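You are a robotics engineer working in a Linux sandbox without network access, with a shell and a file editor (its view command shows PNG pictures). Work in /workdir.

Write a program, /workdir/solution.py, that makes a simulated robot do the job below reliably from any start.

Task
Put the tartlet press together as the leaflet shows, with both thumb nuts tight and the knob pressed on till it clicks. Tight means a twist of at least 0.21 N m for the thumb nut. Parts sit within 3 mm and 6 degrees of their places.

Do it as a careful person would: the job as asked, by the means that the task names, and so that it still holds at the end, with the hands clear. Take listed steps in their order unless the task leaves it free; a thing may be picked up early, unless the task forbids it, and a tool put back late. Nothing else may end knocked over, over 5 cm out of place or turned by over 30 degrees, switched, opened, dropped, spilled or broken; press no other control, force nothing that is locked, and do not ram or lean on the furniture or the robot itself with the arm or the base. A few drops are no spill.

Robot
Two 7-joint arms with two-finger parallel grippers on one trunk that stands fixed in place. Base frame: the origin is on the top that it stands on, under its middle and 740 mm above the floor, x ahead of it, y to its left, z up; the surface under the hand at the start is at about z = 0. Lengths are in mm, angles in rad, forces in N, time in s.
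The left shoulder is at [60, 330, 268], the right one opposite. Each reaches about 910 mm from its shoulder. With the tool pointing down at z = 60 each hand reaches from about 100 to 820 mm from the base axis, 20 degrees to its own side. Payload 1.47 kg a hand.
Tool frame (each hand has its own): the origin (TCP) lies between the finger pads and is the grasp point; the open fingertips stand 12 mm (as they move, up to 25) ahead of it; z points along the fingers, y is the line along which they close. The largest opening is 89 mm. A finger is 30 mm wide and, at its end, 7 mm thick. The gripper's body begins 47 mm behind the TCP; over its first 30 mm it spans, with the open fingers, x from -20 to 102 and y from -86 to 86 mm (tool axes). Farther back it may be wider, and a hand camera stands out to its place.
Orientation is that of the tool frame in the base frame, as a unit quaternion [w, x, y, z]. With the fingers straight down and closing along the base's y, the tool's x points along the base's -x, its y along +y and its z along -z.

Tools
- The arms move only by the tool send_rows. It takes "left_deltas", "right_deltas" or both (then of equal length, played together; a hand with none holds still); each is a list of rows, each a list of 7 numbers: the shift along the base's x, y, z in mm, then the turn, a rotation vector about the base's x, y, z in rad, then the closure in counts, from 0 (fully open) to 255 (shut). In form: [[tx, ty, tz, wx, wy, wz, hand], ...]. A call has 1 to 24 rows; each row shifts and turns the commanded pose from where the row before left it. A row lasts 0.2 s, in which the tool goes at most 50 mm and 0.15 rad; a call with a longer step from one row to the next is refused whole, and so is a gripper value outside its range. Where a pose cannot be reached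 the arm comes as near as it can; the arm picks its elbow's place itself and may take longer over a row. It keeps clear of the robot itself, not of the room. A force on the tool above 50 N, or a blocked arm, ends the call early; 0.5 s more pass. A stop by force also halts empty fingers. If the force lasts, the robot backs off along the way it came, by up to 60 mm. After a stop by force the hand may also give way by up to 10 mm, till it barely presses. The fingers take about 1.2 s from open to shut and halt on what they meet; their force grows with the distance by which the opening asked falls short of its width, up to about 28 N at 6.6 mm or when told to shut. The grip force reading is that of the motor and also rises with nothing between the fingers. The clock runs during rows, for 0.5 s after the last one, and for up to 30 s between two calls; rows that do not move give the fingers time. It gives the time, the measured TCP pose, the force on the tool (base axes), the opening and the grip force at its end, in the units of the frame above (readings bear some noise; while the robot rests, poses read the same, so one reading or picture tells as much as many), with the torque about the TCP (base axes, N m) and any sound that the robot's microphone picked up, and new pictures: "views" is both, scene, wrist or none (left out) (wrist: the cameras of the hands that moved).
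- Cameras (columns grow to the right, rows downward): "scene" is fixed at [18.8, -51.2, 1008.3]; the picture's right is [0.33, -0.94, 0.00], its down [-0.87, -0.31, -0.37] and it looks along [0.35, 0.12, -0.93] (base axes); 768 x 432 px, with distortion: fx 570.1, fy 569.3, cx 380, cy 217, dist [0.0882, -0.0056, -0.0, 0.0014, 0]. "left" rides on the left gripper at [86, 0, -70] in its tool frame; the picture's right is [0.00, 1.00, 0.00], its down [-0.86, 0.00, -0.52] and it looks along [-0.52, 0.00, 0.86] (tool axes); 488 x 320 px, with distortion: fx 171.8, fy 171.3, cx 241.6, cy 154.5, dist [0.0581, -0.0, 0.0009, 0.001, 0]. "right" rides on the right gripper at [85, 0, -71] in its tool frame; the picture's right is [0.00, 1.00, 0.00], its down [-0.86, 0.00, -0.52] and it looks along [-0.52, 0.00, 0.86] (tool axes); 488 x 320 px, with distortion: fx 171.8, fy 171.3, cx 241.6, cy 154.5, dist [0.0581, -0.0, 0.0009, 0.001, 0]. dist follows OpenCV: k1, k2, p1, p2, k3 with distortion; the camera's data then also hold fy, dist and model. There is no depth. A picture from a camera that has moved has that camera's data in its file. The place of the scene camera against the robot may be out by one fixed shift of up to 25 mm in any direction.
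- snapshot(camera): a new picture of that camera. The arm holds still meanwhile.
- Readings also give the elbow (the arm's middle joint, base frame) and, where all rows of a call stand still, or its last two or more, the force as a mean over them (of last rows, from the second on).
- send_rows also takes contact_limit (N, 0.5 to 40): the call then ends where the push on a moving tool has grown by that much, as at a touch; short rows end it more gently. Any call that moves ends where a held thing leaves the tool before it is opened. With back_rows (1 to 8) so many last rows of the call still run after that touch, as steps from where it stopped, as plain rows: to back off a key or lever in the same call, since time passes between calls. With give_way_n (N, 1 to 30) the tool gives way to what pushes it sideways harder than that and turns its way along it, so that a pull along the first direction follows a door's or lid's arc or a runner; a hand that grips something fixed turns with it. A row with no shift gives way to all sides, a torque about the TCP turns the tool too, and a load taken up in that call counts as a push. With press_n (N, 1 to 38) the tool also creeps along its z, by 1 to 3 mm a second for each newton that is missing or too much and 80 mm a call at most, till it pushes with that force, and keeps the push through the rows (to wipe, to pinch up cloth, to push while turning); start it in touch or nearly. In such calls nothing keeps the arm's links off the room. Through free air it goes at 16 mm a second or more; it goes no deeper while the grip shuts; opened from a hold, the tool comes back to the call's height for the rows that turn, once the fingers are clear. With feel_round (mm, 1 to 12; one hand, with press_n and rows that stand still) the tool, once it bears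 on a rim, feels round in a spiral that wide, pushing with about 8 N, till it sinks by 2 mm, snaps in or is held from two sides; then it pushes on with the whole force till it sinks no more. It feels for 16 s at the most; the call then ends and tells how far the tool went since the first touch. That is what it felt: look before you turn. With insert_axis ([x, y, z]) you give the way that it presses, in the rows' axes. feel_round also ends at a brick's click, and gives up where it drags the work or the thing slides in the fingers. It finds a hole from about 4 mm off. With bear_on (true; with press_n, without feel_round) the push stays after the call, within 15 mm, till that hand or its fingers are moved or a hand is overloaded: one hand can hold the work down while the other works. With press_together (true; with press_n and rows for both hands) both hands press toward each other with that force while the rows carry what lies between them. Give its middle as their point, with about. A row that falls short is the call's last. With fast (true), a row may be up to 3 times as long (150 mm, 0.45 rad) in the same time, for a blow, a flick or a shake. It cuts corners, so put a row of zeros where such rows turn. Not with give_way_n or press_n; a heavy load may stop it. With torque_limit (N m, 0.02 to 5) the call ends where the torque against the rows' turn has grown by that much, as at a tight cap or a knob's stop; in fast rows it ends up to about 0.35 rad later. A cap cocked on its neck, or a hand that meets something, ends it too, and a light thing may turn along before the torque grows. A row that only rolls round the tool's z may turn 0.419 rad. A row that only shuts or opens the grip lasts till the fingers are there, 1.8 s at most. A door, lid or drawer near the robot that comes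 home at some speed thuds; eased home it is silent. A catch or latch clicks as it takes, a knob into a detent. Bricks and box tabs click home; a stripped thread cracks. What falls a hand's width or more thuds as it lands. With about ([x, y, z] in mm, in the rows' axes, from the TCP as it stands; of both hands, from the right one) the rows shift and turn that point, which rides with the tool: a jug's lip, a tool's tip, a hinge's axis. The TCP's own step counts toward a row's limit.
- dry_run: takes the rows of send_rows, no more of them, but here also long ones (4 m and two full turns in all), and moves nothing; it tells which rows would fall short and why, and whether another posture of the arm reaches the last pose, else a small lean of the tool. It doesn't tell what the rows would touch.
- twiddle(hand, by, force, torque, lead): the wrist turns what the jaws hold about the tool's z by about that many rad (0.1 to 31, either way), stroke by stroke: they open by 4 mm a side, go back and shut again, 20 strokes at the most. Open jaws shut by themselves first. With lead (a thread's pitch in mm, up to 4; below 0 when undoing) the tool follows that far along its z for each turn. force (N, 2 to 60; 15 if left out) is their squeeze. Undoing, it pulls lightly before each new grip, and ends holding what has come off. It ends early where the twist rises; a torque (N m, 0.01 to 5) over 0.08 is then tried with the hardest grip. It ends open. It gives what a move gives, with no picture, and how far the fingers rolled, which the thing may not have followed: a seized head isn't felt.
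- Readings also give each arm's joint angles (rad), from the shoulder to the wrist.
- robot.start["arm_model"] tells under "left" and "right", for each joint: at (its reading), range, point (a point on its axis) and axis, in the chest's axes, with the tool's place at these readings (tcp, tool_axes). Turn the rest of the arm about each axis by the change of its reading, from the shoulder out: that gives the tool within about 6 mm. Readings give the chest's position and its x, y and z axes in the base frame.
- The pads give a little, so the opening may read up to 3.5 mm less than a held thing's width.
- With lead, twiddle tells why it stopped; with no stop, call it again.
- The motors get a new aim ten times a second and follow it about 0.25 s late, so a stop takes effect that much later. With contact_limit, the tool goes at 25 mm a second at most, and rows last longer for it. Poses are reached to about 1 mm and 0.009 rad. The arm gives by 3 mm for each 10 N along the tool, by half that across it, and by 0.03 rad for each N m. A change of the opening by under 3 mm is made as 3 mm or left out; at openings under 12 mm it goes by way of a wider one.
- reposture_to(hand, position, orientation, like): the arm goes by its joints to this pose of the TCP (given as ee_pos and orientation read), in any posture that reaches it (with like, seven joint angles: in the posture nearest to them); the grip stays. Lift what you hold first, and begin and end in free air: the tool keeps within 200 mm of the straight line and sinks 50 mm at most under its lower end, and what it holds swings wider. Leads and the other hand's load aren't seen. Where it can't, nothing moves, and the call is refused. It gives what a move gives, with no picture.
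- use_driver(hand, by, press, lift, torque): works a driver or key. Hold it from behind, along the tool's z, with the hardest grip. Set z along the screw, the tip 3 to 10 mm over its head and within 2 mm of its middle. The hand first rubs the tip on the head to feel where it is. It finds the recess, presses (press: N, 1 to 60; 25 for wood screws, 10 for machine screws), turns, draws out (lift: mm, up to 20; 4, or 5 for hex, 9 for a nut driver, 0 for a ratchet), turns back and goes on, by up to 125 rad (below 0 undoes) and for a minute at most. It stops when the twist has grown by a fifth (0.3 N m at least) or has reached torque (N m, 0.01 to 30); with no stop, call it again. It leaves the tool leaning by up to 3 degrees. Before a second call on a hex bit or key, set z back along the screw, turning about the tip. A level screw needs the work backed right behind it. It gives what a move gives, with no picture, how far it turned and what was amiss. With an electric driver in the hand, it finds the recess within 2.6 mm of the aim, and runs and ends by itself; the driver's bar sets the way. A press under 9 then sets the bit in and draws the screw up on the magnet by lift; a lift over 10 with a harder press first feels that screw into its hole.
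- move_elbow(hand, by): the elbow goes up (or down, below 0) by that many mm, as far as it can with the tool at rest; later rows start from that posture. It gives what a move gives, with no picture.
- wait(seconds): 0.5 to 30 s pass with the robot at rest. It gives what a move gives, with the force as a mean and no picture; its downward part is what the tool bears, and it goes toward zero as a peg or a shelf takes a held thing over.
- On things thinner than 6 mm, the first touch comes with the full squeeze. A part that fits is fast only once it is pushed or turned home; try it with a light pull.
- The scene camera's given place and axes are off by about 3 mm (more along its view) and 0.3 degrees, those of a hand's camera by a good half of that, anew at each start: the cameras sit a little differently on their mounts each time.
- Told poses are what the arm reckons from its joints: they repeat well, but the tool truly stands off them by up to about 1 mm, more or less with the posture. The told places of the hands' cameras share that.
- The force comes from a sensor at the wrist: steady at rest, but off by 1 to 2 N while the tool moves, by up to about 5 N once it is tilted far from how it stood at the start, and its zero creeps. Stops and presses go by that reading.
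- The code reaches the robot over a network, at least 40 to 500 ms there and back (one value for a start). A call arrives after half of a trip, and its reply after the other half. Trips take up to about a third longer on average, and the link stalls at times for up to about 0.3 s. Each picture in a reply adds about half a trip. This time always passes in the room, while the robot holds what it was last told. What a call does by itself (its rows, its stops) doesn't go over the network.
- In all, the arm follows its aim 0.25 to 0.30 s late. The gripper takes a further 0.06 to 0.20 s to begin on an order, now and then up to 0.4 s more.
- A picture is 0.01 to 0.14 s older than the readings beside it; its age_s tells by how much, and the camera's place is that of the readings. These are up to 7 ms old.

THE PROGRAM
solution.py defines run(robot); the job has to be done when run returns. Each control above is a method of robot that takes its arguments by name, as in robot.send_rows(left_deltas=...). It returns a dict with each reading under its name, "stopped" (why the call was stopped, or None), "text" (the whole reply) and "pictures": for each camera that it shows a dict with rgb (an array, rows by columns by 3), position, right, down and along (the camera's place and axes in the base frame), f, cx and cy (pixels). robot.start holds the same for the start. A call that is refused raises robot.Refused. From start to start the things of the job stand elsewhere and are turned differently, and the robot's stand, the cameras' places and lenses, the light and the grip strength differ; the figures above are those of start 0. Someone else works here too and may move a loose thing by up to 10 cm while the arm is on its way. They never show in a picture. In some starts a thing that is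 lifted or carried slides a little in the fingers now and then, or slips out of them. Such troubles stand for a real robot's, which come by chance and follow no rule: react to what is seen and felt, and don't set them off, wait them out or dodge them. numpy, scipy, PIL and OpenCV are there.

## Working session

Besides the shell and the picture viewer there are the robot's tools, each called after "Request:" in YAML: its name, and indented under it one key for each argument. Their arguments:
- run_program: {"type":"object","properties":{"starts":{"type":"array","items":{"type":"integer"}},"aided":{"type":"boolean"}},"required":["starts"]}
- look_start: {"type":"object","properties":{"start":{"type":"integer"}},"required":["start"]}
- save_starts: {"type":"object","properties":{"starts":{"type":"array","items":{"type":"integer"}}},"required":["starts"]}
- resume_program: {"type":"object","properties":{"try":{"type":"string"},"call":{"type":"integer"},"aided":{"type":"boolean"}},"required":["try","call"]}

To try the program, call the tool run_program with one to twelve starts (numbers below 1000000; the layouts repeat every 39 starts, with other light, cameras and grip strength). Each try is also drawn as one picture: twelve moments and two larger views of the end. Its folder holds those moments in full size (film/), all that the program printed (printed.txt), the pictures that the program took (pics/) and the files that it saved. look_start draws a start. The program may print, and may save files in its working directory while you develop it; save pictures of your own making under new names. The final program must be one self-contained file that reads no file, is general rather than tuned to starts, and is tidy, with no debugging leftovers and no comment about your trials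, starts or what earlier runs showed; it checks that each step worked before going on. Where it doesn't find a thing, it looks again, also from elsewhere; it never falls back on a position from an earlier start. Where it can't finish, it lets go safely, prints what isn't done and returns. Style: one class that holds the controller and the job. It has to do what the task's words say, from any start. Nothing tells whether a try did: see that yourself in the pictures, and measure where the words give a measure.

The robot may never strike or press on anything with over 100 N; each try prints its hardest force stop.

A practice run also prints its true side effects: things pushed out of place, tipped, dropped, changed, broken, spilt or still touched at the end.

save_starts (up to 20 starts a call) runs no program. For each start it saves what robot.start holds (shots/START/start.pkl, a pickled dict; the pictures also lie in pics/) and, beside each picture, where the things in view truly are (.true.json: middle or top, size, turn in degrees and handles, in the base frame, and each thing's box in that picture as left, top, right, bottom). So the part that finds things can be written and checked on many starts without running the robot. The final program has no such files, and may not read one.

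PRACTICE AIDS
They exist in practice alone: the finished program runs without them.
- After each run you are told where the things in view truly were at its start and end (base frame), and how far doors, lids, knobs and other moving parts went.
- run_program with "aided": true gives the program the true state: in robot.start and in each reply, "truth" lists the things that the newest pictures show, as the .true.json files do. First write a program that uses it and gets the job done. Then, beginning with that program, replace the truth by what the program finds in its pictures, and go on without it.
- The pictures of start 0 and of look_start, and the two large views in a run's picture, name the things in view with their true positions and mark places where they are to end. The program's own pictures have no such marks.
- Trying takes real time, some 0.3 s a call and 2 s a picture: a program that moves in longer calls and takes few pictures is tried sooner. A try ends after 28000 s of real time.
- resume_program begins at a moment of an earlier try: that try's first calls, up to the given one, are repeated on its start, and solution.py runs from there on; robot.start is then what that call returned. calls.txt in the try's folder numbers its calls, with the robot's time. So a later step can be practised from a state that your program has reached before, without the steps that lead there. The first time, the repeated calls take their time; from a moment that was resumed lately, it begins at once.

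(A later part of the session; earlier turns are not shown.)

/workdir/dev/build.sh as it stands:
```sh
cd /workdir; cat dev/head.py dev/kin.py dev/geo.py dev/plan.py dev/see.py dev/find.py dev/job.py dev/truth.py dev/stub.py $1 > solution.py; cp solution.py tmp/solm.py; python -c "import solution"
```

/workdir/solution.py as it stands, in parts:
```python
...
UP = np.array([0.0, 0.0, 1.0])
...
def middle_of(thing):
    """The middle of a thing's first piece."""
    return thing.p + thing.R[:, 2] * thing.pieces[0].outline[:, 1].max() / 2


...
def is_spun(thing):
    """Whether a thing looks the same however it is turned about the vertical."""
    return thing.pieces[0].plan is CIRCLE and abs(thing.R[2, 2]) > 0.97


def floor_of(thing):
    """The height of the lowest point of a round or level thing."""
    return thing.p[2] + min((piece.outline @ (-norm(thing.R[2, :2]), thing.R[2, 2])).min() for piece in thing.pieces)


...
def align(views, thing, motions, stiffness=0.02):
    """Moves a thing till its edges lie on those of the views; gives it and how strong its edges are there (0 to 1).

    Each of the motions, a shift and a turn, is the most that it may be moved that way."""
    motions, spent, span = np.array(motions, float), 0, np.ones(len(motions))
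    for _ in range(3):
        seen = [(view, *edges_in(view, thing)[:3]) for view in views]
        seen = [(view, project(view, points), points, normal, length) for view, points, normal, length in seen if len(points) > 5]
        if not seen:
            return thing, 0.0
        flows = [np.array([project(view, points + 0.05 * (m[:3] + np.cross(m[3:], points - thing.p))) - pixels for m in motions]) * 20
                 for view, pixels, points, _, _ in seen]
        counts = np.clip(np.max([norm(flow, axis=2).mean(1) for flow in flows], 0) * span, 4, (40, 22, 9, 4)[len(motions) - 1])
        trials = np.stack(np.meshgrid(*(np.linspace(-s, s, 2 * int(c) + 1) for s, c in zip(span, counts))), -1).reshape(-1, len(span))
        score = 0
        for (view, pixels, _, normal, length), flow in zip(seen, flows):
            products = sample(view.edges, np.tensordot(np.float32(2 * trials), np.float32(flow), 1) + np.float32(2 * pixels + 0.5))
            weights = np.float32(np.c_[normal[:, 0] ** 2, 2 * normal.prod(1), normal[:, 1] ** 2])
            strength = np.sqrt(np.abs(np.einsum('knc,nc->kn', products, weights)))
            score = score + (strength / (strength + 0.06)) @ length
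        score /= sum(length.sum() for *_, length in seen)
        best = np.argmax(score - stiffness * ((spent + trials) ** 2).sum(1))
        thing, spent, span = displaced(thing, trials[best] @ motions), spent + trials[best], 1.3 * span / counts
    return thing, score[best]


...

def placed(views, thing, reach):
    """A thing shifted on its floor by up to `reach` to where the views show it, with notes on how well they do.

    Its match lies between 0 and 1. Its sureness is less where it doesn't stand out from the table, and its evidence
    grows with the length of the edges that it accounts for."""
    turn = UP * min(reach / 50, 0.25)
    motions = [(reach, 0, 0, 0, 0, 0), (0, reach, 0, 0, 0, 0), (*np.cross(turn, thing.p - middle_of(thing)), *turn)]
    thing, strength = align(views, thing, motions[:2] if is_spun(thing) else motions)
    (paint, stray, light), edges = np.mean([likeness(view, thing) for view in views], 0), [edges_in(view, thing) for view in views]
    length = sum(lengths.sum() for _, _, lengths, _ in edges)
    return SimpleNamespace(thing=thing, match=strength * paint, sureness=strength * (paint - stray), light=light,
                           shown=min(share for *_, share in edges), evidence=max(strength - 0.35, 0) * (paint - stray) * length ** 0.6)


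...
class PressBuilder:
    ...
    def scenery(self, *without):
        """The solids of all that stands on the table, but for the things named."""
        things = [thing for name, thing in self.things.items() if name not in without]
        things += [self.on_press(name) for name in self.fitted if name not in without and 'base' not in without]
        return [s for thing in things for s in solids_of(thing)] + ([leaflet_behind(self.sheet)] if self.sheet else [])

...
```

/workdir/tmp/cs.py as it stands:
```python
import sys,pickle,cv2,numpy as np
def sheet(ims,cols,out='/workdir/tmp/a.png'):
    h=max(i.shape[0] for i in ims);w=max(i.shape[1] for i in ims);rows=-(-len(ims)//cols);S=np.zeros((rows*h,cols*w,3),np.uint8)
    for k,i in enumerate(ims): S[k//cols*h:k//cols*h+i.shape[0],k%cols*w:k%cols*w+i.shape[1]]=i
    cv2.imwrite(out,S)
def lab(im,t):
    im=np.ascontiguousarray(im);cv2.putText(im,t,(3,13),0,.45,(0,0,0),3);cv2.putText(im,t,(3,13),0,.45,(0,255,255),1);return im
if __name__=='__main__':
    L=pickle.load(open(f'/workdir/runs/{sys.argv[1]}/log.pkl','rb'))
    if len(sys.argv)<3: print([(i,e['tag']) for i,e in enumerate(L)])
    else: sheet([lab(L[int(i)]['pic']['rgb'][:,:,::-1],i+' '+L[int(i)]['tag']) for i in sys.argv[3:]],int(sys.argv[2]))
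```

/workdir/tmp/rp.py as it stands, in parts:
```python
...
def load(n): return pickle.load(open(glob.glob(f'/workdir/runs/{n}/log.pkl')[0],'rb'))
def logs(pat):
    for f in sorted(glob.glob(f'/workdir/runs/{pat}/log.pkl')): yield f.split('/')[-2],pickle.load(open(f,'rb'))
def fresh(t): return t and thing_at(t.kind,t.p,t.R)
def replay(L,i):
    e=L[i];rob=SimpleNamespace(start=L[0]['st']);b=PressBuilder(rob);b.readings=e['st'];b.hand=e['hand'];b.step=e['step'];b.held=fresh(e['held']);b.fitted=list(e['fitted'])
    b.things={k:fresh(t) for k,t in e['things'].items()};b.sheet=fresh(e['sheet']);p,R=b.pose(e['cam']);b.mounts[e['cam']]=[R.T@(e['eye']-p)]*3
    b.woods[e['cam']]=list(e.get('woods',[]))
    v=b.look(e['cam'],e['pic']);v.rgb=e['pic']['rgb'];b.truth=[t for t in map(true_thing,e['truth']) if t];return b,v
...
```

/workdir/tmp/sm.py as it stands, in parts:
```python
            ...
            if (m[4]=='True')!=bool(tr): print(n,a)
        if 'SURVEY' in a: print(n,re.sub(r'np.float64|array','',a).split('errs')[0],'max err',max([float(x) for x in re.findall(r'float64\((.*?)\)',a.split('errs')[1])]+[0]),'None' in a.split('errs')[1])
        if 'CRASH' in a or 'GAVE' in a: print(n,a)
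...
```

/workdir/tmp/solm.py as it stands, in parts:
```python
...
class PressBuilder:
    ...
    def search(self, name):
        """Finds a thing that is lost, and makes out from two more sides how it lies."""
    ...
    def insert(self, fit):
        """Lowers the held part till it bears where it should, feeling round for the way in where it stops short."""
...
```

View /workdir/tmp/a.png

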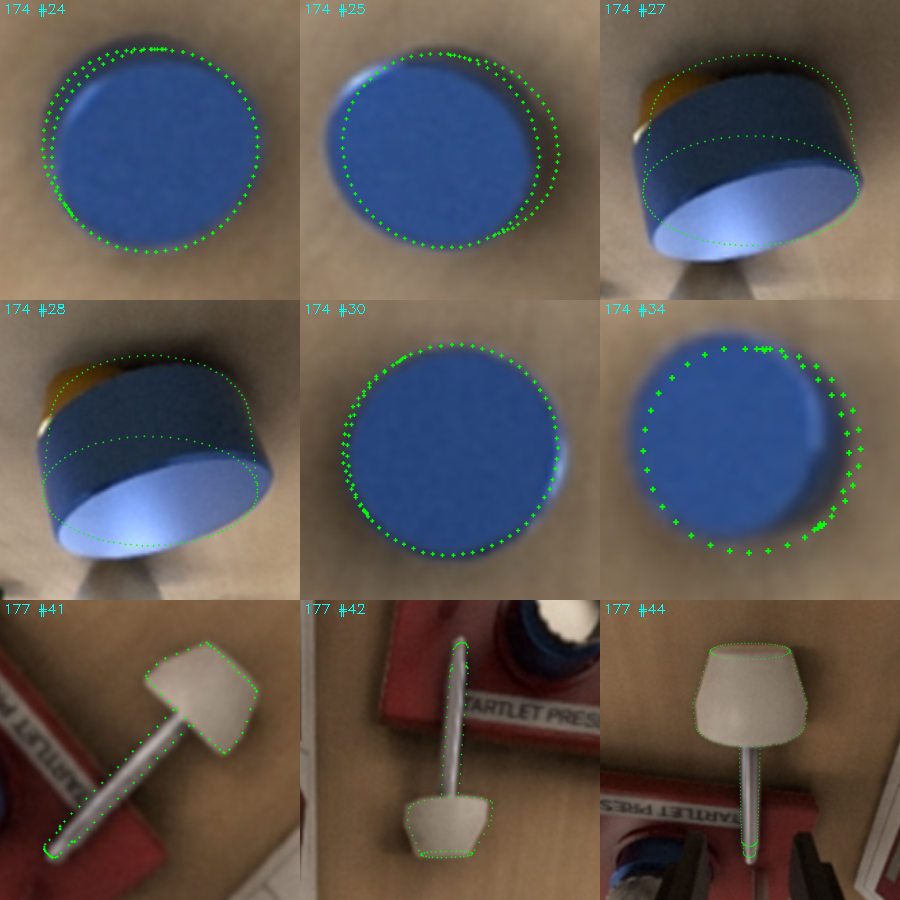

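```bash
cd /workdir && cat > tmp/e20.py <<'E'
from rp import *
import re
for f in sorted(glob.glob('/workdir/runs/01[5-9]*/notes.txt')):
    n=f.split('/')[-2];T=open(f).read().splitlines();L=None;pick=None
    for k,a in enumerate(T):
        m=re.search(r'check #(\d+) ',a)
        if m: last=int(m[1])
        m=re.search(r'>> take (.*)',a)
        if m: name=m[1]
        m=re.search(r"contact_limit': 4\} \[(.*?)\]",a)
        if m and pick!='x': pos=np.array(m[1].split(),float)
        if 'slipped out' in a and 'TROUBLE' in a:
            L=L or load(n);prev=T[k-1];m=re.search(r'\} \[(.*?)\]',prev);p=np.array(m[1].split(),float) if m else None
            nxt=[e for e in L[last+1:] if 'search' in e['tag']][:3];base=L[last]['things']['base'].p
            tr=[t for e in nxt for t in map(true_thing,e['truth']) if t and t.kind==name.split()[0]]
            old=[t for t in map(true_thing,L[last]['truth']) if t and t.kind==name.split()[0]]
            tr=sorted(tr,key=lambda t:norm(t.centre[:2]-p[:2])-1000*bool(t.tilt)) if p is not None else tr
            print(n[:3],n[9:],name,a.split()[2],'at',p is not None and p.round(),'from pick',p is not None and norm(p[:2]-pos[:2]).round(),'from press',p is not None and norm(p[:2]-base[:2]).round(),'->',tr and (tr[0].centre,tr[0].tilt,'roll',norm(tr[0].centre[:2]-p[:2]).round() if p is not None else 0))
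E
python tmp/e20.py | sed 's/np.float64//g;s/array//g' | cut -c1-170
```

```text
015 22 tin take at [560. 340. 164.] from pick 1.0 from press 248.0 -> (([548., 336.,  11.]), 0, 'roll', (13.0))
015 29 die fit at [428. 250. 260.] from pick 88.0 from press 219.0 -> (([422., 265.,  12.]), 0, 'roll', (16.0))
015 31 nut 1 take at [158. -38. 107.] from pick 1.0 from press 425.0 -> (([158., -38.,   7.]), 0, 'roll', (0.0))
015 31 nut 2 fit at [-264.  -40.  260.] from pick 63.0 from press 806.0 -> (([-270.,   -3.,    7.]), 0, 'roll', (38.0))
015 8 sleeve 1 take at [434. 429. 190.] from pick 0.0 from press 243.0 -> (([435., 431.,  52.]), 0, 'roll', (3.0))
015 8 sleeve 1 take at [433. 429. 258.] from pick 1.0 from press 243.0 -> (([387., 442.,  19.]), 104, 'roll', (48.0))
016 49 sleeve 1 fit at [182.  49. 213.] from pick 560.0 from press 169.0 -> (([217.,  64.,  20.]), 106, 'roll', (38.0))
016 49 ring fit at [ 356. -362.  202.] from pick 118.0 from press 499.0 -> (([ 346., -362.,    5.]), 180, 'roll', (10.0))
016 56 punch fit at [264. 544. 220.] from pick 23.0 from press 459.0 -> (([326., 501.,  58.]), 0, 'roll', (75.0))
016 56 bush fit at [271. 256. 199.] from pick 7.0 from press 186.0 -> (([215., 271.,  15.]), 90, 'roll', (58.0))
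017 83 nut 1 take at [136. -68. 218.] from pick 1.0 from press 325.0 -> (([126., -28.,   7.]), 0, 'roll', (42.0))
017 85 bridge take at [475.  29. 214.] from pick 1.0 from press 253.0 -> (([477.,  31.,   8.]), 0, 'roll', (3.0))
017 88 punch take at [416. 274. 281.] from pick 1.0 from press 163.0 -> (([414., 271.,  58.]), 0, 'roll', (4.0))
017 89 punch take at [590. 364. 247.] from pick 2.0 from press 177.0 -> (([590., 363.,  58.]), 0, 'roll', (1.0))
017 9 ring fit at [187. -87. 245.] from pick 166.0 from press 331.0 -> (([136., -89.,   5.]), 0, 'roll', (51.0))
017 9 knob fit at [334. 142. 250.] from pick 138.0 from press 77.0 -> (([348.,  75.,  18.]), 0, 'roll', (69.0))
018 133 punch fit at [333. 283. 296.] from pick 161.0 from press 101.0 -> (([376., 464.,  20.]), 95, 'roll', (186.0))
018 133 punch fit at [319.  11.  91.] from pick 482.0 from press 176.0 -> (([230., -61.,  20.]), 95, 'roll', (115.0))
018 88 nut 1 take at [452.  -7. 217.] from pick 0.0 from press 193.0 -> (([473., -17.,   7.]), 0, 'roll', (23.0))
019 152 die take at [514. 200. 210.] from pick 2.0 from press 195.0 -> (([518., 195.,  12.]), 0, 'roll', (6.0))
019 170 sleeve 2 take at [285. 390. 214.] from pick 1.0 from press 183.0 -> (([285., 390.,  52.]), 0, 'roll', (1.0))
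019 170 bridge fit at [353.  96. 226.] from pick 134.0 from press 118.0 -> (([357.,  67.,  20.]), 9, 'roll', (29.0))
019 170 bridge take at [358.  69. 190.] from pick 3.0 from press 146.0 -> (([355.,  71.,  20.]), 9, 'roll', (3.0))
019 174 die take at [292. 239. 221.] from pick 1.0 from press 166.0 -> (([409., 229.,  20.]), 164, 'roll', (117.0))
019 176 bush fit at [ 61. 121. 228.] from pick 1.0 from press 307.0 -> (([ 56., 179.,  12.]), 180, 'roll', (58.0))
019 177 punch fit at [328. 407. 297.] from pick 128.0 from press 152.0 -> (([332., 334.,  25.]), 88, 'roll', (73.0))
019 180 nut 2 take at [279.   5. 153.] from pick 1.0 from press 364.0 -> (([279.,   5.,   7.]), 0, 'roll', (0.0))
```

```bash
cd /workdir && cat dev/x_drop.py; sed -n '/bridge/,$p' runs/019_start170/notes.txt | sed -n 2,45p | cut -c1-170; grep -h "size" /dev/null; python - <<'E'
import sys;sys.path.insert(0,'tmp')
from rp import *
L=load('019_start177')
print([t for t in L[5]['truth']+L[20]['truth'] if 'base' in t['name'] or 'rack' in t['name']][:3])
E
```

```text
class Dropper(Aided):
    def run(s):
        s.look_from_start();s.survey();rnd=np.random.default_rng(int(abs(s.things['base'].p[0])*7));names=['die','tin','punch','sleeve 1','bridge','nut 1','bush','ring','knob'];rnd.shuffle(names)
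        for name in names:
            s.step,s.troubles,s.lost=name,0,{};t0=s.readings['clock']
            try:
                s.take(name)
                for spot in s.free_spots(110)[:30][rnd.permutation(30)]:
                    R=pointing_down(YAWS,rnd.choice([0,.3,.6,-.3,.9]));p=np.tile(spot+UP*rnd.uniform(150,240),(24,1))
                    if s.go_to_start_of(approaches(s.hand,p,R,60,s.obstacles(s.hand,other_parked=True),0,0)): break
                s.held=None;s.grip(OPEN);s.robot.wait(seconds=1.5);s.look();s.lost[name]=s.pose()[0]
                s.say('DROPPED',name,[(t.centre.round().tolist(),t.tilt) for t in s.truth if t.kind==kind_of(name)])
            except (RuntimeError,s.robot.Refused) as e:
                s.say('SKIP',name,e);s.get_clear()
                if not s.lost: continue
            clear=True;n=0
            for _ in range(30):
                try:
                    if not clear: clear=True;s.get_clear()
                    if s.held and abs(lean_for(s.held))<=.2:
                        s.look();t=s.near(s.in_hand());s.say('RESULT',name,'held; true tilt',t and t.tilt,'after',round(s.readings['clock']-t0),'s, troubles',s.troubles);s.set_down(name);break
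                    s.advance(name)
                except (RuntimeError,s.robot.Refused) as e:
                    s.troubles+=1;clear=False
                    if s.troubles>5: s.say('RESULT',name,'FAILED',e);break
            else: s.say('RESULT',name,'FAILED endless')
            s.get_clear()
            if s.held: s.let_go()
            s.save()
Aided0,Aided=Aided,Dropper
[43|13] >> take die
[48|15] plan left [439. 415.  30.] yaw 1.05 lean 0.0 rise 190 cost 0.6
[50|15]   check #10 die z 220 err [-0.1, -1.3] 
[54|16]   check #11 die z 75 err [-0.4, -0.8] 
[58|16]     {'contact_limit': 4} [437.7 414.1  30.2] F [ 0.  -0.2  0. ] w 76.0  
[58|16]   check #12 die z 30 err [0.2, -0.5] 
[65|16] >> fit die
[68|16] plan left [328. 212.  51.] yaw -0.79 lean -0.0 rise 169 cost 0.9
[68|17]   check #13 base z 220 err [-0.9, -0.6] yaw -0.2 
[70|17]   check #14 base z 68 err [-0.2, 0.2] yaw -0.3 
[76|17]     {'contact_limit': 4} [327.3 213.3  51.6] F [ 0.3 -0.3  0. ] w 57.6 stopped in row 6 (left hand): the force on the tool changed by as much as was asked; the co
[79|17]   check #15 base z 220 err [-1.0, 0.0] yaw -0.3 
[79|18] HOME #15 die True 0.72 shown 0.8 true [ 1. -0.  0.]
[79|18] >> take tin
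[84|20] plan left [200.  94.  36.] yaw -0.26 lean 0.0 rise 190 cost 0.5
[84|20]   check #16 tin z 226 err [-0.1, -0.1] 
[88|20]   check #17 tin z 80 err [-0.1, 0.0] 
[94|20]     {'contact_limit': 4} [197.7  93.7  36.2] F [ 0.3 -0.2  0. ] w 72.0  
[94|21]   check #18 tin z 36 err [-0.1, 0.1] 
[100|21] >> fit tin
[103|21] plan left [327. 213.  70.] yaw 1.05 lean 0.0 rise 157 cost 0.6
[103|21]   check #19 base z 227 err [-0.5, -1.3] yaw -0.4 
[105|22] HELD #20 tin kept [0. 0. 0.] tilt 0 | err [ 0.3 -1.6  2.1] true tilt 3
[105|22]   check #20 base z 92 err [-0.1, -0.9] yaw -0.4 
[110|22]     {'contact_limit': 4} [327.7 212.4  74.3] F [ 0.3  0.  -0.3] w 53.2  
[112|22]     {'press_n': 6} [328.1 212.2  69. ] F [-0.7  2.1  7.4] w 53.2  
[115|22]   check #21 base z 223 err [-0.1, -1.1] yaw -0.4 
[115|22] HOME #21 tin True 0.74 shown 1.0 true [0.1 0.1 0. ]
[115|22] >> take punch
[119|24] plan left [457. 321.  97.] yaw 1.05 lean 0.0 rise 190 cost -1.7
[121|25]   check #22 punch z 286 err [-0.8, -1.6] NOT UPDATED
[125|25]   check #23 punch z 142 err [-0.8, -1.1] 
[131|25]     {'contact_limit': 4} [457.1 321.8  97.6] F [ 0.4 -0.2  0. ] w 36.4  
[131|25]   check #24 punch z 98 err [-1.0, -1.4] 
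[137|25] >> fit punch
[140|25] plan left [328. 211. 132.] yaw 1.57 lean 0.0 rise 155 cost -0.8
[140|26]   check #25 base z 286 err [-0.1, -1.1] yaw -0.4 NOT UPDATED
[142|26]   check #26 base z 162 err [0.8, -0.6] yaw -0.3 
[147|26]     {'contact_limit': 4} [329.2 211.8 143.3] F [ 0.5 -0.5 -1.4] w 10.0  
[148|26]     {'press_n': 6} [329.9 211.7 131.7] F [-1.7  0.4  6.9] w 10.0  
[152|26]   check #27 base z 284 err [0.8, -0.6] yaw -0.3 NOT UPDATED
[152|26] HOME #27 punch True 0.81 shown 1.0 true [ 0.2  1.6 -0.2]
[152|26] >> take sleeve 1
[157|28] plan left [291. 469.  89.] yaw 1.57 lean 0.0 rise 190 cost 2.0
[{'name': 'tartlet press base', 'centre': [237.0, 281.0, 67.0], 'size': [180.0, 115.0, 133.0], 'yaw': 175.0, 'tilt': 0, 'foot_top_z': [0.0, 133.0]}, {'name': 'tartlet press base', 'centre': [237.0, 281.0, 67.0], 'size': [180.0, 115.0, 133.0], 'yaw': 175.0, 'tilt': 0, 'foot_top_z': [0.0, 133.0]}]
```

```bash
cd /workdir && cp solution.py tmp/aided019.py && cat > tmp/p1.py <<'E'
import sys;sys.path.insert(0,'tmp');from ed import *
# free pose
sub(f,'''def placed(views, thing, reach):
    """A thing shifted on its floor by up to `reach` to where the views show it, with notes on how well they do.

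    Its match lies between 0 and 1. Its sureness is less where it doesn't stand out from the table, and its evidence
    grows with the length of the edges that it accounts for."""
    turn = UP * min(reach / 50, 0.25)
    motions = [(reach, 0, 0, 0, 0, 0), (0, reach, 0, 0, 0, 0), (*np.cross(turn, thing.p - middle_of(thing)), *turn)]
    thing, strength = align(views, thing, motions[:2] if is_spun(thing) else motions)
''','''def placed(views, thing, reach, propped=False):
    """A thing shifted on its floor by up to `reach` to where the views show it, with notes on how well they do.

    One that may be propped on another is also raised and tipped. Its match lies between 0 and 1. Its sureness is less
    where it doesn't stand out from the table, and its evidence grows with the length of the edges that it accounts for."""
    if propped:
        shifts, turns = reach * np.eye(3), 0.3 * (thing.R.T[1:] if thing.kind == 'bridge' else thing.R.T[:2])
    else:
        shifts, turns = reach * np.eye(3)[:2], [] if is_spun(thing) else [UP * min(reach / 50, 0.25)]
    motions = [(*shift, 0, 0, 0) for shift in shifts] + [(*np.cross(turn, thing.p - middle_of(thing)), *turn) for turn in turns]
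    thing, strength = align(views, thing, motions)
''')
sub(se,"(40, 22, 9, 4)[len","(40, 22, 9, 4, 3)[len")
E
python tmp/p1.py && sh dev/build.sh && cat > tmp/e21.py <<'E'
from rp import *
# free fit on the last three search views of each search
for n,L in logs(sys.argv[1]):
    i=0
    while i<len(L):
        if L[i]['tag'].endswith('search') and i+1<len(L) and not L[i+1]['tag'].endswith('search') and i>2 and L[i-1]['tag'].endswith('search'):
            name=L[i]['step'];th=L[i+1]['things'].get(name)
            if th and not L[i]['held']:
                V=[]
                for k in (i-2,i-1,i):
                    if L[k]['tag'].endswith('search'):
                        b,v=replay(L,k);v.blockers=v.robot+b.scenery(name);V.append(v)
                th=fresh(th);tr=min([t for t in b.truth if t.kind==th.kind],key=lambda t:norm(t.centre[:2]-th.p[:2]),default=None)
                if tr:
                    t0=time.time();a=placed(V,th,3);c=placed(V,th,10,True);c=placed(V,c.thing,4,True)
                    mid=lambda t:t.p+t.R[:,2]*{'punch':116.5}.get(t.kind,t.pieces[0].outline[:,1].max())/2
                    tl=lambda t:round(np.degrees(np.arccos(np.clip(t.R[2,2],-1,1))))
                    print(n[:3],n[9:],i,name,'true',tr.tilt,'| rest',tl(a.thing),(mid(a.thing)-tr.centre).round(),f'{a.sureness:.2f} {a.evidence:.1f}','| free',tl(c.thing),(mid(c.thing)-tr.centre).round(),f'{c.sureness:.2f} {c.evidence:.1f}','floor',round(floor_of(c.thing)),f'{time.time()-t0:.1f}s')
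        i+=1
E
python tmp/e21.py '01[4-9]*' 2>&1 | cut -c1-170 | head -90
```

```text
014 0 18 tin true 0 | rest 0 [2. 1. 0.] 0.50 5.6 | free 3 [ 3.  1. -4.] 0.50 5.7 floor -5 0.4s
014 0 23 tin true 0 | rest 0 [2. 1. 0.] 0.50 5.6 | free 2 [ 2.  1. -1.] 0.50 5.6 floor -2 0.4s
014 0 28 tin true 0 | rest 0 [2. 0. 0.] 0.48 5.3 | free 7 [ 1.  0. -1.] 0.47 5.2 floor -3 0.4s
014 0 33 tin true 0 | rest 0 [2. 1. 0.] 0.50 5.6 | free 5 [ 2. -0. -0.] 0.49 5.6 floor -1 0.4s
014 0 38 tin true 0 | rest 0 [2. 1. 0.] 0.49 5.5 | free 3 [ 2.  0. -1.] 0.49 5.5 floor -2 0.4s
014 0 43 tin true 0 | rest 0 [2. 1. 0.] 0.49 5.5 | free 5 [1. 1. 1.] 0.49 5.6 floor -1 0.5s
014 0 48 tin true 0 | rest 0 [1. 1. 0.] 0.49 5.6 | free 2 [ 1.  1. -0.] 0.49 5.6 floor -1 0.5s
014 0 54 tin true 0 | rest 0 [2. 1. 0.] 0.49 5.6 | free 10 [1. 1. 2.] 0.49 5.7 floor 0 0.5s
014 0 60 tin true 0 | rest 0 [2. 1. 0.] 0.47 5.1 | free 1 [ 2.  2. -1.] 0.48 5.2 floor -2 0.5s
014 0 65 tin true 0 | rest 0 [2. 1. 0.] 0.49 5.5 | free 8 [2. 1. 1.] 0.50 5.8 floor -1 0.5s
014 0 71 tin true 0 | rest 0 [2. 1. 0.] 0.51 5.8 | free 2 [ 2.  1. -1.] 0.51 5.8 floor -1 0.5s
014 0 76 tin true 0 | rest 0 [2. 1. 0.] 0.50 5.6 | free 8 [ 3.  1. -3.] 0.48 5.6 floor -5 0.5s
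014 22 14 die true 0 | rest 0 [-0. -0.  0.] 0.66 18.1 | free 2 [ 0.  0. -0.] 0.66 18.2 floor -1 0.8s
014 22 26 tin true 0 | rest 0 [1. 1. 0.] 0.51 6.6 | free 3 [0. 1. 1.] 0.52 6.8 floor 0 0.5s
014 22 32 tin true 0 | rest 0 [1. 1. 0.] 0.52 6.6 | free 1 [1. 1. 1.] 0.52 6.8 floor 1 0.5s
014 22 38 tin true 0 | rest 0 [1. 1. 0.] 0.52 6.8 | free 6 [-0.  2.  3.] 0.53 7.0 floor 1 0.5s
014 22 44 tin true 0 | rest 0 [-0.  2.  0.] 0.53 7.0 | free 1 [-1.  2.  5.] 0.56 7.8 floor 4 0.5s
014 22 50 tin true 0 | rest 0 [-0.  2.  0.] 0.53 7.0 | free 3 [-0.  2.  5.] 0.55 7.7 floor 4 0.5s
014 22 56 tin true 0 | rest 0 [-0.  2.  0.] 0.54 7.1 | free 1 [-1.  2.  4.] 0.56 7.8 floor 3 0.5s
014 22 62 tin true 0 | rest 0 [1. 1. 0.] 0.51 6.5 | free 3 [0. 1. 1.] 0.52 6.6 floor 0 0.5s
014 22 68 tin true 0 | rest 0 [1. 0. 0.] 0.51 6.5 | free 4 [0. 1. 1.] 0.52 6.6 floor 0 0.4s
014 22 74 tin true 0 | rest 0 [0. 1. 0.] 0.51 6.5 | free 2 [0. 1. 2.] 0.52 6.7 floor 1 0.5s
014 22 80 tin true 0 | rest 0 [0. 1. 0.] 0.50 6.2 | free 1 [ 1.  1. -1.] 0.50 6.2 floor -1 0.5s
014 22 86 tin true 0 | rest 0 [1. 1. 0.] 0.52 6.7 | free 4 [0. 1. 2.] 0.53 6.8 floor 1 0.5s
014 22 92 tin true 0 | rest 0 [0. 2. 0.] 0.53 7.0 | free 1 [-0.  2.  5.] 0.55 7.7 floor 4 0.5s
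015 22 20 tin true 0 | rest 0 [-1.  1.  0.] 0.55 7.4 | free 2 [-1.  1.  2.] 0.57 7.8 floor 1 0.5s
015 29 18 die true 0 | rest 0 [ 0. -1.  0.] 0.67 18.1 | free 4 [ 1.  0. -1.] 0.68 18.5 floor -3 0.8s
015 31 56 nut 1 true 0 | rest 0 [-0. -0.  0.] 0.70 10.7 | free 2 [ 0. -0. -2.] 0.71 10.8 floor -2 0.8s
015 31 73 nut 2 true 0 | rest 0 [-1.  1.  0.] 0.60 8.2 | free 2 [-1. -0. -4.] 0.62 8.4 floor -4 0.8s
015 8 20 tin true 0 | rest 0 [ 1. -1.  0.] 0.54 7.0 | free 8 [ 0. -1.  1.] 0.56 7.8 floor -1 0.5s
015 8 38 sleeve 1 true 0 | rest 0 [-1. -1.  0.] 0.53 8.4 | free 0 [-1. -1. -1.] 0.53 8.4 floor 11 0.9s
015 8 44 sleeve 1 true 104 | rest 90 [-0.  0.  3.] 0.51 7.6 | free 104 [-0. -0. -0.] 0.56 8.8 floor 0 1.0s
015 8 52 sleeve 1 true 0 | rest 0 [-2. -0.  0.] 0.48 6.3 | free 2 [-2.  0. -4.] 0.52 7.0 floor -4 1.1s
015 9 71 ring true 0 | rest 0 [ 0. -1.  0.] 0.70 10.2 | free 1 [-0. -1. -3.] 0.71 10.5 floor -4 1.0s
015 9 83 knob true 0 | rest 0 [-2. -0. -0.] 0.65 9.1 | free 4 [-2. -0.  0.] 0.65 9.1 floor 0 0.7s
015 9 89 knob true 0 | rest 0 [-2. -0. -0.] 0.65 9.2 | free 6 [-2. -0.  0.] 0.66 9.2 floor -1 0.5s
015 9 95 knob true 0 | rest 62 [2. 4. 0.] 0.53 7.1 | free 48 [-1.  2.  6.] 0.63 9.0 floor 4 0.7s
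015 9 100 knob true 0 | rest 0 [-2.  0. -0.] 0.64 9.0 | free 4 [-2. -0. -0.] 0.64 9.1 floor -1 0.7s
016 40 14 punch true 0 | rest 0 [-0. -1.  0.] 0.69 15.3 | free 0 [-0. -2.  0.] 0.69 15.2 floor 0 0.9s
016 40 27 ring true 180 | rest 0 [-1.  0.  0.] 0.70 10.8 | free 1 [-1.  1. -3.] 0.70 10.9 floor -3 0.7s
016 40 40 die true 0 | rest 0 [-2. -0.  0.] 0.69 19.9 | free 2 [-2. -1.  0.] 0.70 20.1 floor -1 0.8s
016 40 53 bush true 0 | rest 0 [ 0. -2.  0.] 0.75 13.3 | free 2 [ 0. -2. -1.] 0.75 13.3 floor -1 0.8s
016 40 66 knob true 180 | rest 180 [-0.  0. -0.] 0.61 10.1 | free 165 [-1.  2.  1.] 0.65 11.2 floor 0 0.8s
016 40 75 knob true 68 | rest 62 [-1. -1. -1.] 0.59 8.0 | free 69 [-2. -1.  1.] 0.64 8.9 floor 1 0.6s
016 40 83 knob true 0 | rest 0 [-1. -1. -0.] 0.71 10.3 | free 2 [-1. -1.  0.] 0.72 10.4 floor 0 0.5s
016 40 96 sleeve 1 true 90 | rest 90 [ 1. -2. -0.] 0.67 11.2 | free 89 [ 1. -2.  1.] 0.68 11.5 floor 0 0.6s
016 40 104 sleeve 1 true 90 | rest 90 [-0. -0. -0.] 0.54 8.2 | free 92 [-0. -1. -3.] 0.55 8.1 floor -5 0.8s
016 40 112 sleeve 1 true 90 | rest 90 [-1. -0. -0.] 0.54 7.8 | free 97 [-1. -1. -4.] 0.55 8.0 floor -8 0.8s
016 40 123 sleeve 1 true 90 | rest 90 [-0.  0. -0.] 0.49 6.5 | free 90 [-1.  0.  2.] 0.50 6.6 floor 2 0.8s
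016 40 131 sleeve 1 true 90 | rest 90 [ 0.  1. -0.] 0.47 6.0 | free 83 [0. 1. 5.] 0.49 6.8 floor 0 0.8s
016 40 139 sleeve 1 true 90 | rest 90 [-1.  0. -0.] 0.46 5.6 | free 91 [-0. -1. -4.] 0.48 5.9 floor -5 0.7s
016 40 147 sleeve 1 true 90 | rest 90 [ 0.  1. -0.] 0.42 4.7 | free 90 [-1. -2. -1.] 0.46 5.5 floor 0 0.7s
016 40 158 sleeve 1 true 90 | rest 90 [-1. -2. -0.] 0.46 6.3 | free 90 [-3. -5. -7.] 0.33 5.1 floor -7 0.8s
016 40 176 bridge true 0 | rest 0 [-1.  0.  0.] 0.73 26.1 | free 0 [-1.  0.  1.] 0.73 26.2 floor 1 1.7s
016 40 190 nut 1 true 90 | rest 90 [-0. -1.  0.] 0.63 8.0 | free 91 [-0. -1. -0.] 0.62 7.9 floor 0 0.8s
016 40 198 nut 1 true 180 | rest 0 [-2. -1.  0.] 0.71 10.4 | free 4 [-1. -2. -1.] 0.71 10.6 floor -2 1.0s
016 43 14 sleeve 1 true 90 | rest 90 [ 1.  0. -0.] 0.51 7.1 | free 90 [ 1. -1. -5.] 0.53 7.8 floor -5 0.9s
016 43 22 sleeve 1 true 180 | rest 0 [ 0. -0.  0.] 0.46 6.3 | free 1 [ 1. -1. -3.] 0.49 6.9 floor -3 0.9s
016 43 35 nut 1 true 0 | rest 0 [-0. -0.  0.] 0.67 9.5 | free 1 [-0. -0. -1.] 0.67 9.5 floor -2 1.0s
016 43 48 bush true 180 | rest 180 [-1. -1.  0.] 0.59 10.5 | free 174 [-1. -1.  1.] 0.59 10.7 floor -1 0.9s
016 43 56 bush true 90 | rest 90 [-0. -1. -0.] 0.62 9.4 | free 93 [-0. -1. -2.] 0.62 9.7 floor -3 0.9s
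016 43 64 bush true 0 | rest 0 [-1. -0.  0.] 0.72 12.1 | free 3 [-1. -1. -2.] 0.74 12.4 floor -3 0.8s
016 43 85 tin true 180 | rest 180 [-1. -1.  0.] 0.50 6.8 | free 180 [-0. -1. -1.] 0.51 7.1 floor -1 0.7s
016 43 94 tin true 180 | rest 180 [-0. -1.  0.] 0.49 6.1 | free 178 [-0. -0. -1.] 0.50 6.5 floor -2 0.7s
016 43 104 tin true 180 | rest 180 [-1. -1.  0.] 0.48 5.6 | free 180 [ 0. -1. -3.] 0.51 6.6 floor -3 0.7s
016 43 115 tin true 180 | rest 180 [-0. -1.  0.] 0.48 5.4 | free 180 [ 1. -1. -2.] 0.50 6.2 floor -2 0.7s
016 43 128 tin true 180 | rest 180 [-0. -0.  0.] 0.48 5.6 | free 179 [ 0. -0. -1.] 0.50 6.1 floor -2 0.9s
016 43 137 tin true 180 | rest 180 [-0. -1.  0.] 0.48 5.9 | free 178 [ 0. -1. -1.] 0.50 6.3 floor -2 0.7s
016 43 145 die true 0 | rest 0 [-0. -0.  0.] 0.65 17.5 | free 7 [-0. -1.  0.] 0.66 17.4 floor -3 0.9s
016 43 158 knob true 0 | rest 0 [-0. -0. -0.] 0.62 8.6 | free 6 [-1.  0.  2.] 0.62 8.8 floor 1 0.7s
016 43 171 punch true 95 | rest 102 [ 0.  1. -3.] 0.57 12.1 | free 97 [ 0. -1.  0.] 0.64 14.7 floor 0 1.2s
016 43 179 punch true 0 | rest 0 [ 0. -0.  0.] 0.66 13.3 | free 1 [ 0. -0.  1.] 0.66 13.2 floor 1 1.1s
016 43 192 bridge true 0 | rest 0 [-0. -0. -0.] 0.73 25.7 | free 0 [ 0. -0. -1.] 0.73 25.8 floor -1 1.8s
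016 43 197 bridge true 0 | rest 0 [-1. -1.  0.] 0.72 25.4 | free 0 [-1. -1.  0.] 0.72 25.4 floor 0 1.7s
016 43 210 ring true 0 | rest 0 [-0. -0.  0.] 0.70 10.7 | free 4 [-0.  0. -2.] 0.71 10.7 floor -3 1.0s
016 45 19 nut 1 true 0 | rest 0 [ 2. -1.  0.] 0.65 9.0 | free 1 [ 2. -1. -0.] 0.65 9.0 floor 0 1.1s
016 45 33 bridge true 0 | rest 0 [-0.  0.  0.] 0.68 24.1 | free 0 [-0.  0. -1.] 0.68 24.1 floor -1 1.9s
016 45 48 ring true 180 | rest 0 [-0.  1.  0.] 0.68 11.2 | free 2 [-0.  0.  1.] 0.69 11.4 floor 0 1.1s
016 45 66 die true 0 | rest 0 [ 1. -0.  0.] 0.71 19.1 | free 4 [ 1. -1. -1.] 0.70 18.6 floor -3 1.1s
016 45 79 bush true 180 | rest 180 [-1.  1.  0.] 0.66 12.7 | free 172 [-0.  1. -2.] 0.69 13.6 floor -4 1.4s
016 45 87 bush true 61 | rest 63 [ 0. -0.  0.] 0.64 10.0 | free 64 [ 1. -0. -1.] 0.65 10.1 floor -1 1.4s
016 45 96 bush true 0 | rest 0 [ 0. -0.  0.] 0.77 13.7 | free 3 [ 1. -0.  2.] 0.78 13.9 floor 1 1.2s
016 45 109 tin true 0 | rest 0 [0. 1. 0.] 0.66 10.7 | free 2 [ 0.  0. -1.] 0.65 10.6 floor -2 0.7s
016 45 122 punch true 0 | rest 0 [ 1. -1.  0.] 0.68 15.0 | free 0 [ 1. -0.  2.] 0.69 15.5 floor 2 1.1s
016 45 135 sleeve 1 true 0 | rest 0 [ 0. -0.  0.] 0.58 8.6 | free 0 [ 0. -0. -1.] 0.58 8.7 floor -1 1.4s
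016 49 15 bush true 180 | rest 180 [-1. -1.  0.] 0.60 10.2 | free 170 [ 1. -1.  2.] 0.60 10.5 floor -1 1.4s
016 49 23 bush true 90 | rest 90 [-1. -0. -0.] 0.59 8.7 | free 91 [-1. -1.  0.] 0.60 8.9 floor 0 1.3s
016 49 31 bush true 0 | rest 0 [-1. -0.  0.] 0.71 12.0 | free 4 [-1. -1. -3.] 0.72 12.2 floor -3 1.3s
016 49 43 die true 180 | rest 180 [-0. -1.  0.] 0.67 15.8 | free 178 [ 1. -1. -2.] 0.69 16.2 floor -3 1.1s
016 49 51 die true 90 | rest 90 [-1. -1.  0.] 0.55 12.1 | free 92 [-2. -1.  0.] 0.56 11.0 floor 0 1.3s
```

```bash
cd /workdir && python tmp/e21.py '01[6-9]*' 2>&1 > tmp/e21.out; awk '{split($0,a,"|"); n=split(a[2],r," "); m=split(a[3],q," "); if (q[m-3]>1.12*r[n]) print}' tmp/e21.out | cut -c1-150 | head -70; wc -l tmp/e21.out; grep "^019" tmp/e21.out | cut -c1-150 | grep -v "174" 
```

```text
016 40 131 sleeve 1 true 90 | rest 90 [ 0.  1. -0.] 0.47 6.0 | free 83 [0. 1. 5.] 0.49 6.8 floor 0 1.2s
016 40 147 sleeve 1 true 90 | rest 90 [ 0.  1. -0.] 0.42 4.7 | free 90 [-1. -2. -1.] 0.46 5.5 floor 0 1.1s
016 43 104 tin true 180 | rest 180 [-1. -1.  0.] 0.48 5.6 | free 180 [ 0. -1. -3.] 0.51 6.6 floor -3 0.8s
016 43 115 tin true 180 | rest 180 [-0. -1.  0.] 0.48 5.4 | free 180 [ 1. -1. -2.] 0.50 6.2 floor -2 0.7s
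016 43 171 punch true 95 | rest 102 [ 0.  1. -3.] 0.57 12.1 | free 97 [ 0. -1.  0.] 0.64 14.7 floor 0 1.3s
016 49 96 sleeve 1 true 106 | rest 90 [-1. -1.  2.] 0.46 6.6 | free 105 [-1. -1.  1.] 0.54 9.1 floor 1 1.2s
016 52 151 sleeve 1 true 0 | rest 0 [0. 0. 0.] 0.49 6.3 | free 7 [-1. -5. -5.] 0.55 7.4 floor -6 0.9s
019 170 39 sleeve 2 true 0 | rest 0 [-0.  0.  0.] 0.54 9.2 | free 0 [-0. -0. -3.] 0.61 10.5 floor 9 1.1s
019 170 51 bridge true 9 | rest 0 [ -0.  -2. -12.] 0.69 22.4 | free 8 [-0. -1. -2.] 0.77 29.3 floor 8 1.8s
019 170 57 bridge true 9 | rest 0 [  1.  -0. -12.] 0.58 17.5 | free 8 [-1. -0. -1.] 0.75 30.1 floor 9 1.7s
019 174 25 die true 164 | rest 180 [ 0. -2. -8.] 0.55 10.7 | free 167 [-1. -1. -2.] 0.64 13.8 floor 0 0.8s
019 174 36 die true 164 | rest 180 [ 1. -0. -8.] 0.63 12.4 | free 170 [ 1. -0. -6.] 0.67 14.1 floor -3 0.7s
019 174 42 die true 164 | rest 180 [ 0. -1. -8.] 0.55 10.7 | free 166 [ 1. -1. -2.] 0.64 13.7 floor -1 0.8s
019 174 57 die true 164 | rest 180 [ 0. -0. -8.] 0.58 11.3 | free 166 [ 0. -0. -2.] 0.64 13.9 floor 0 0.8s
019 174 84 die true 164 | rest 180 [-1. -2. -8.] 0.57 11.5 | free 173 [-1. -1. -5.] 0.65 13.3 floor -1 0.7s
143 tmp/e21.out
019 128 83 ring true 0 | rest 0 [0. 0. 0.] 0.70 10.5 | free 2 [-0. -0. -1.] 0.70 10.5 floor -2 1.0s
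019 152 24 die true 0 | rest 0 [1. 0. 0.] 0.67 18.1 | free 3 [0. 0. 1.] 0.67 18.2 floor -1 1.1s
019 152 65 nut 1 true 0 | rest 0 [1. 0. 0.] 0.64 8.8 | free 2 [ 1.  0. -1.] 0.64 8.7 floor -2 1.0s
019 152 91 ring true 0 | rest 0 [-0.  0.  0.] 0.72 10.7 | free 4 [-1.  1.  0.] 0.72 10.7 floor -1 1.0s
019 167 84 ring true 0 | rest 0 [0. 2. 0.] 0.71 10.4 | free 2 [ 0.  2. -1.] 0.71 10.4 floor -2 1.0s
019 170 39 sleeve 2 true 0 | rest 0 [-0.  0.  0.] 0.54 9.2 | free 0 [-0. -0. -3.] 0.61 10.5 floor 9 1.1s
019 170 51 bridge true 9 | rest 0 [ -0.  -2. -12.] 0.69 22.4 | free 8 [-0. -1. -2.] 0.77 29.3 floor 8 1.8s
019 170 57 bridge true 9 | rest 0 [  1.  -0. -12.] 0.58 17.5 | free 8 [-1. -0. -1.] 0.75 30.1 floor 9 1.7s
019 176 62 bush true 180 | rest 180 [-1. -1.  0.] 0.63 10.9 | free 169 [-1. -0.  0.] 0.64 12.1 floor -3 0.9s
019 176 70 bush true 90 | rest 90 [-0. -0. -0.] 0.64 9.8 | free 93 [-0. -0.  1.] 0.63 9.5 floor 0 0.9s
019 176 78 bush true 0 | rest 0 [ 0. -1.  0.] 0.74 12.7 | free 1 [ 0. -1. -1.] 0.75 12.8 floor -1 0.9s
019 177 42 punch true 88 | rest 92 [ 0. -1. -2.] 0.70 17.0 | free 91 [ 0. -2. -1.] 0.70 17.2 floor 0 1.0s
019 180 55 nut 2 true 0 | rest 0 [1. 0. 0.] 0.68 10.0 | free 1 [1. 0. 1.] 0.68 10.1 floor 0 0.8s
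```

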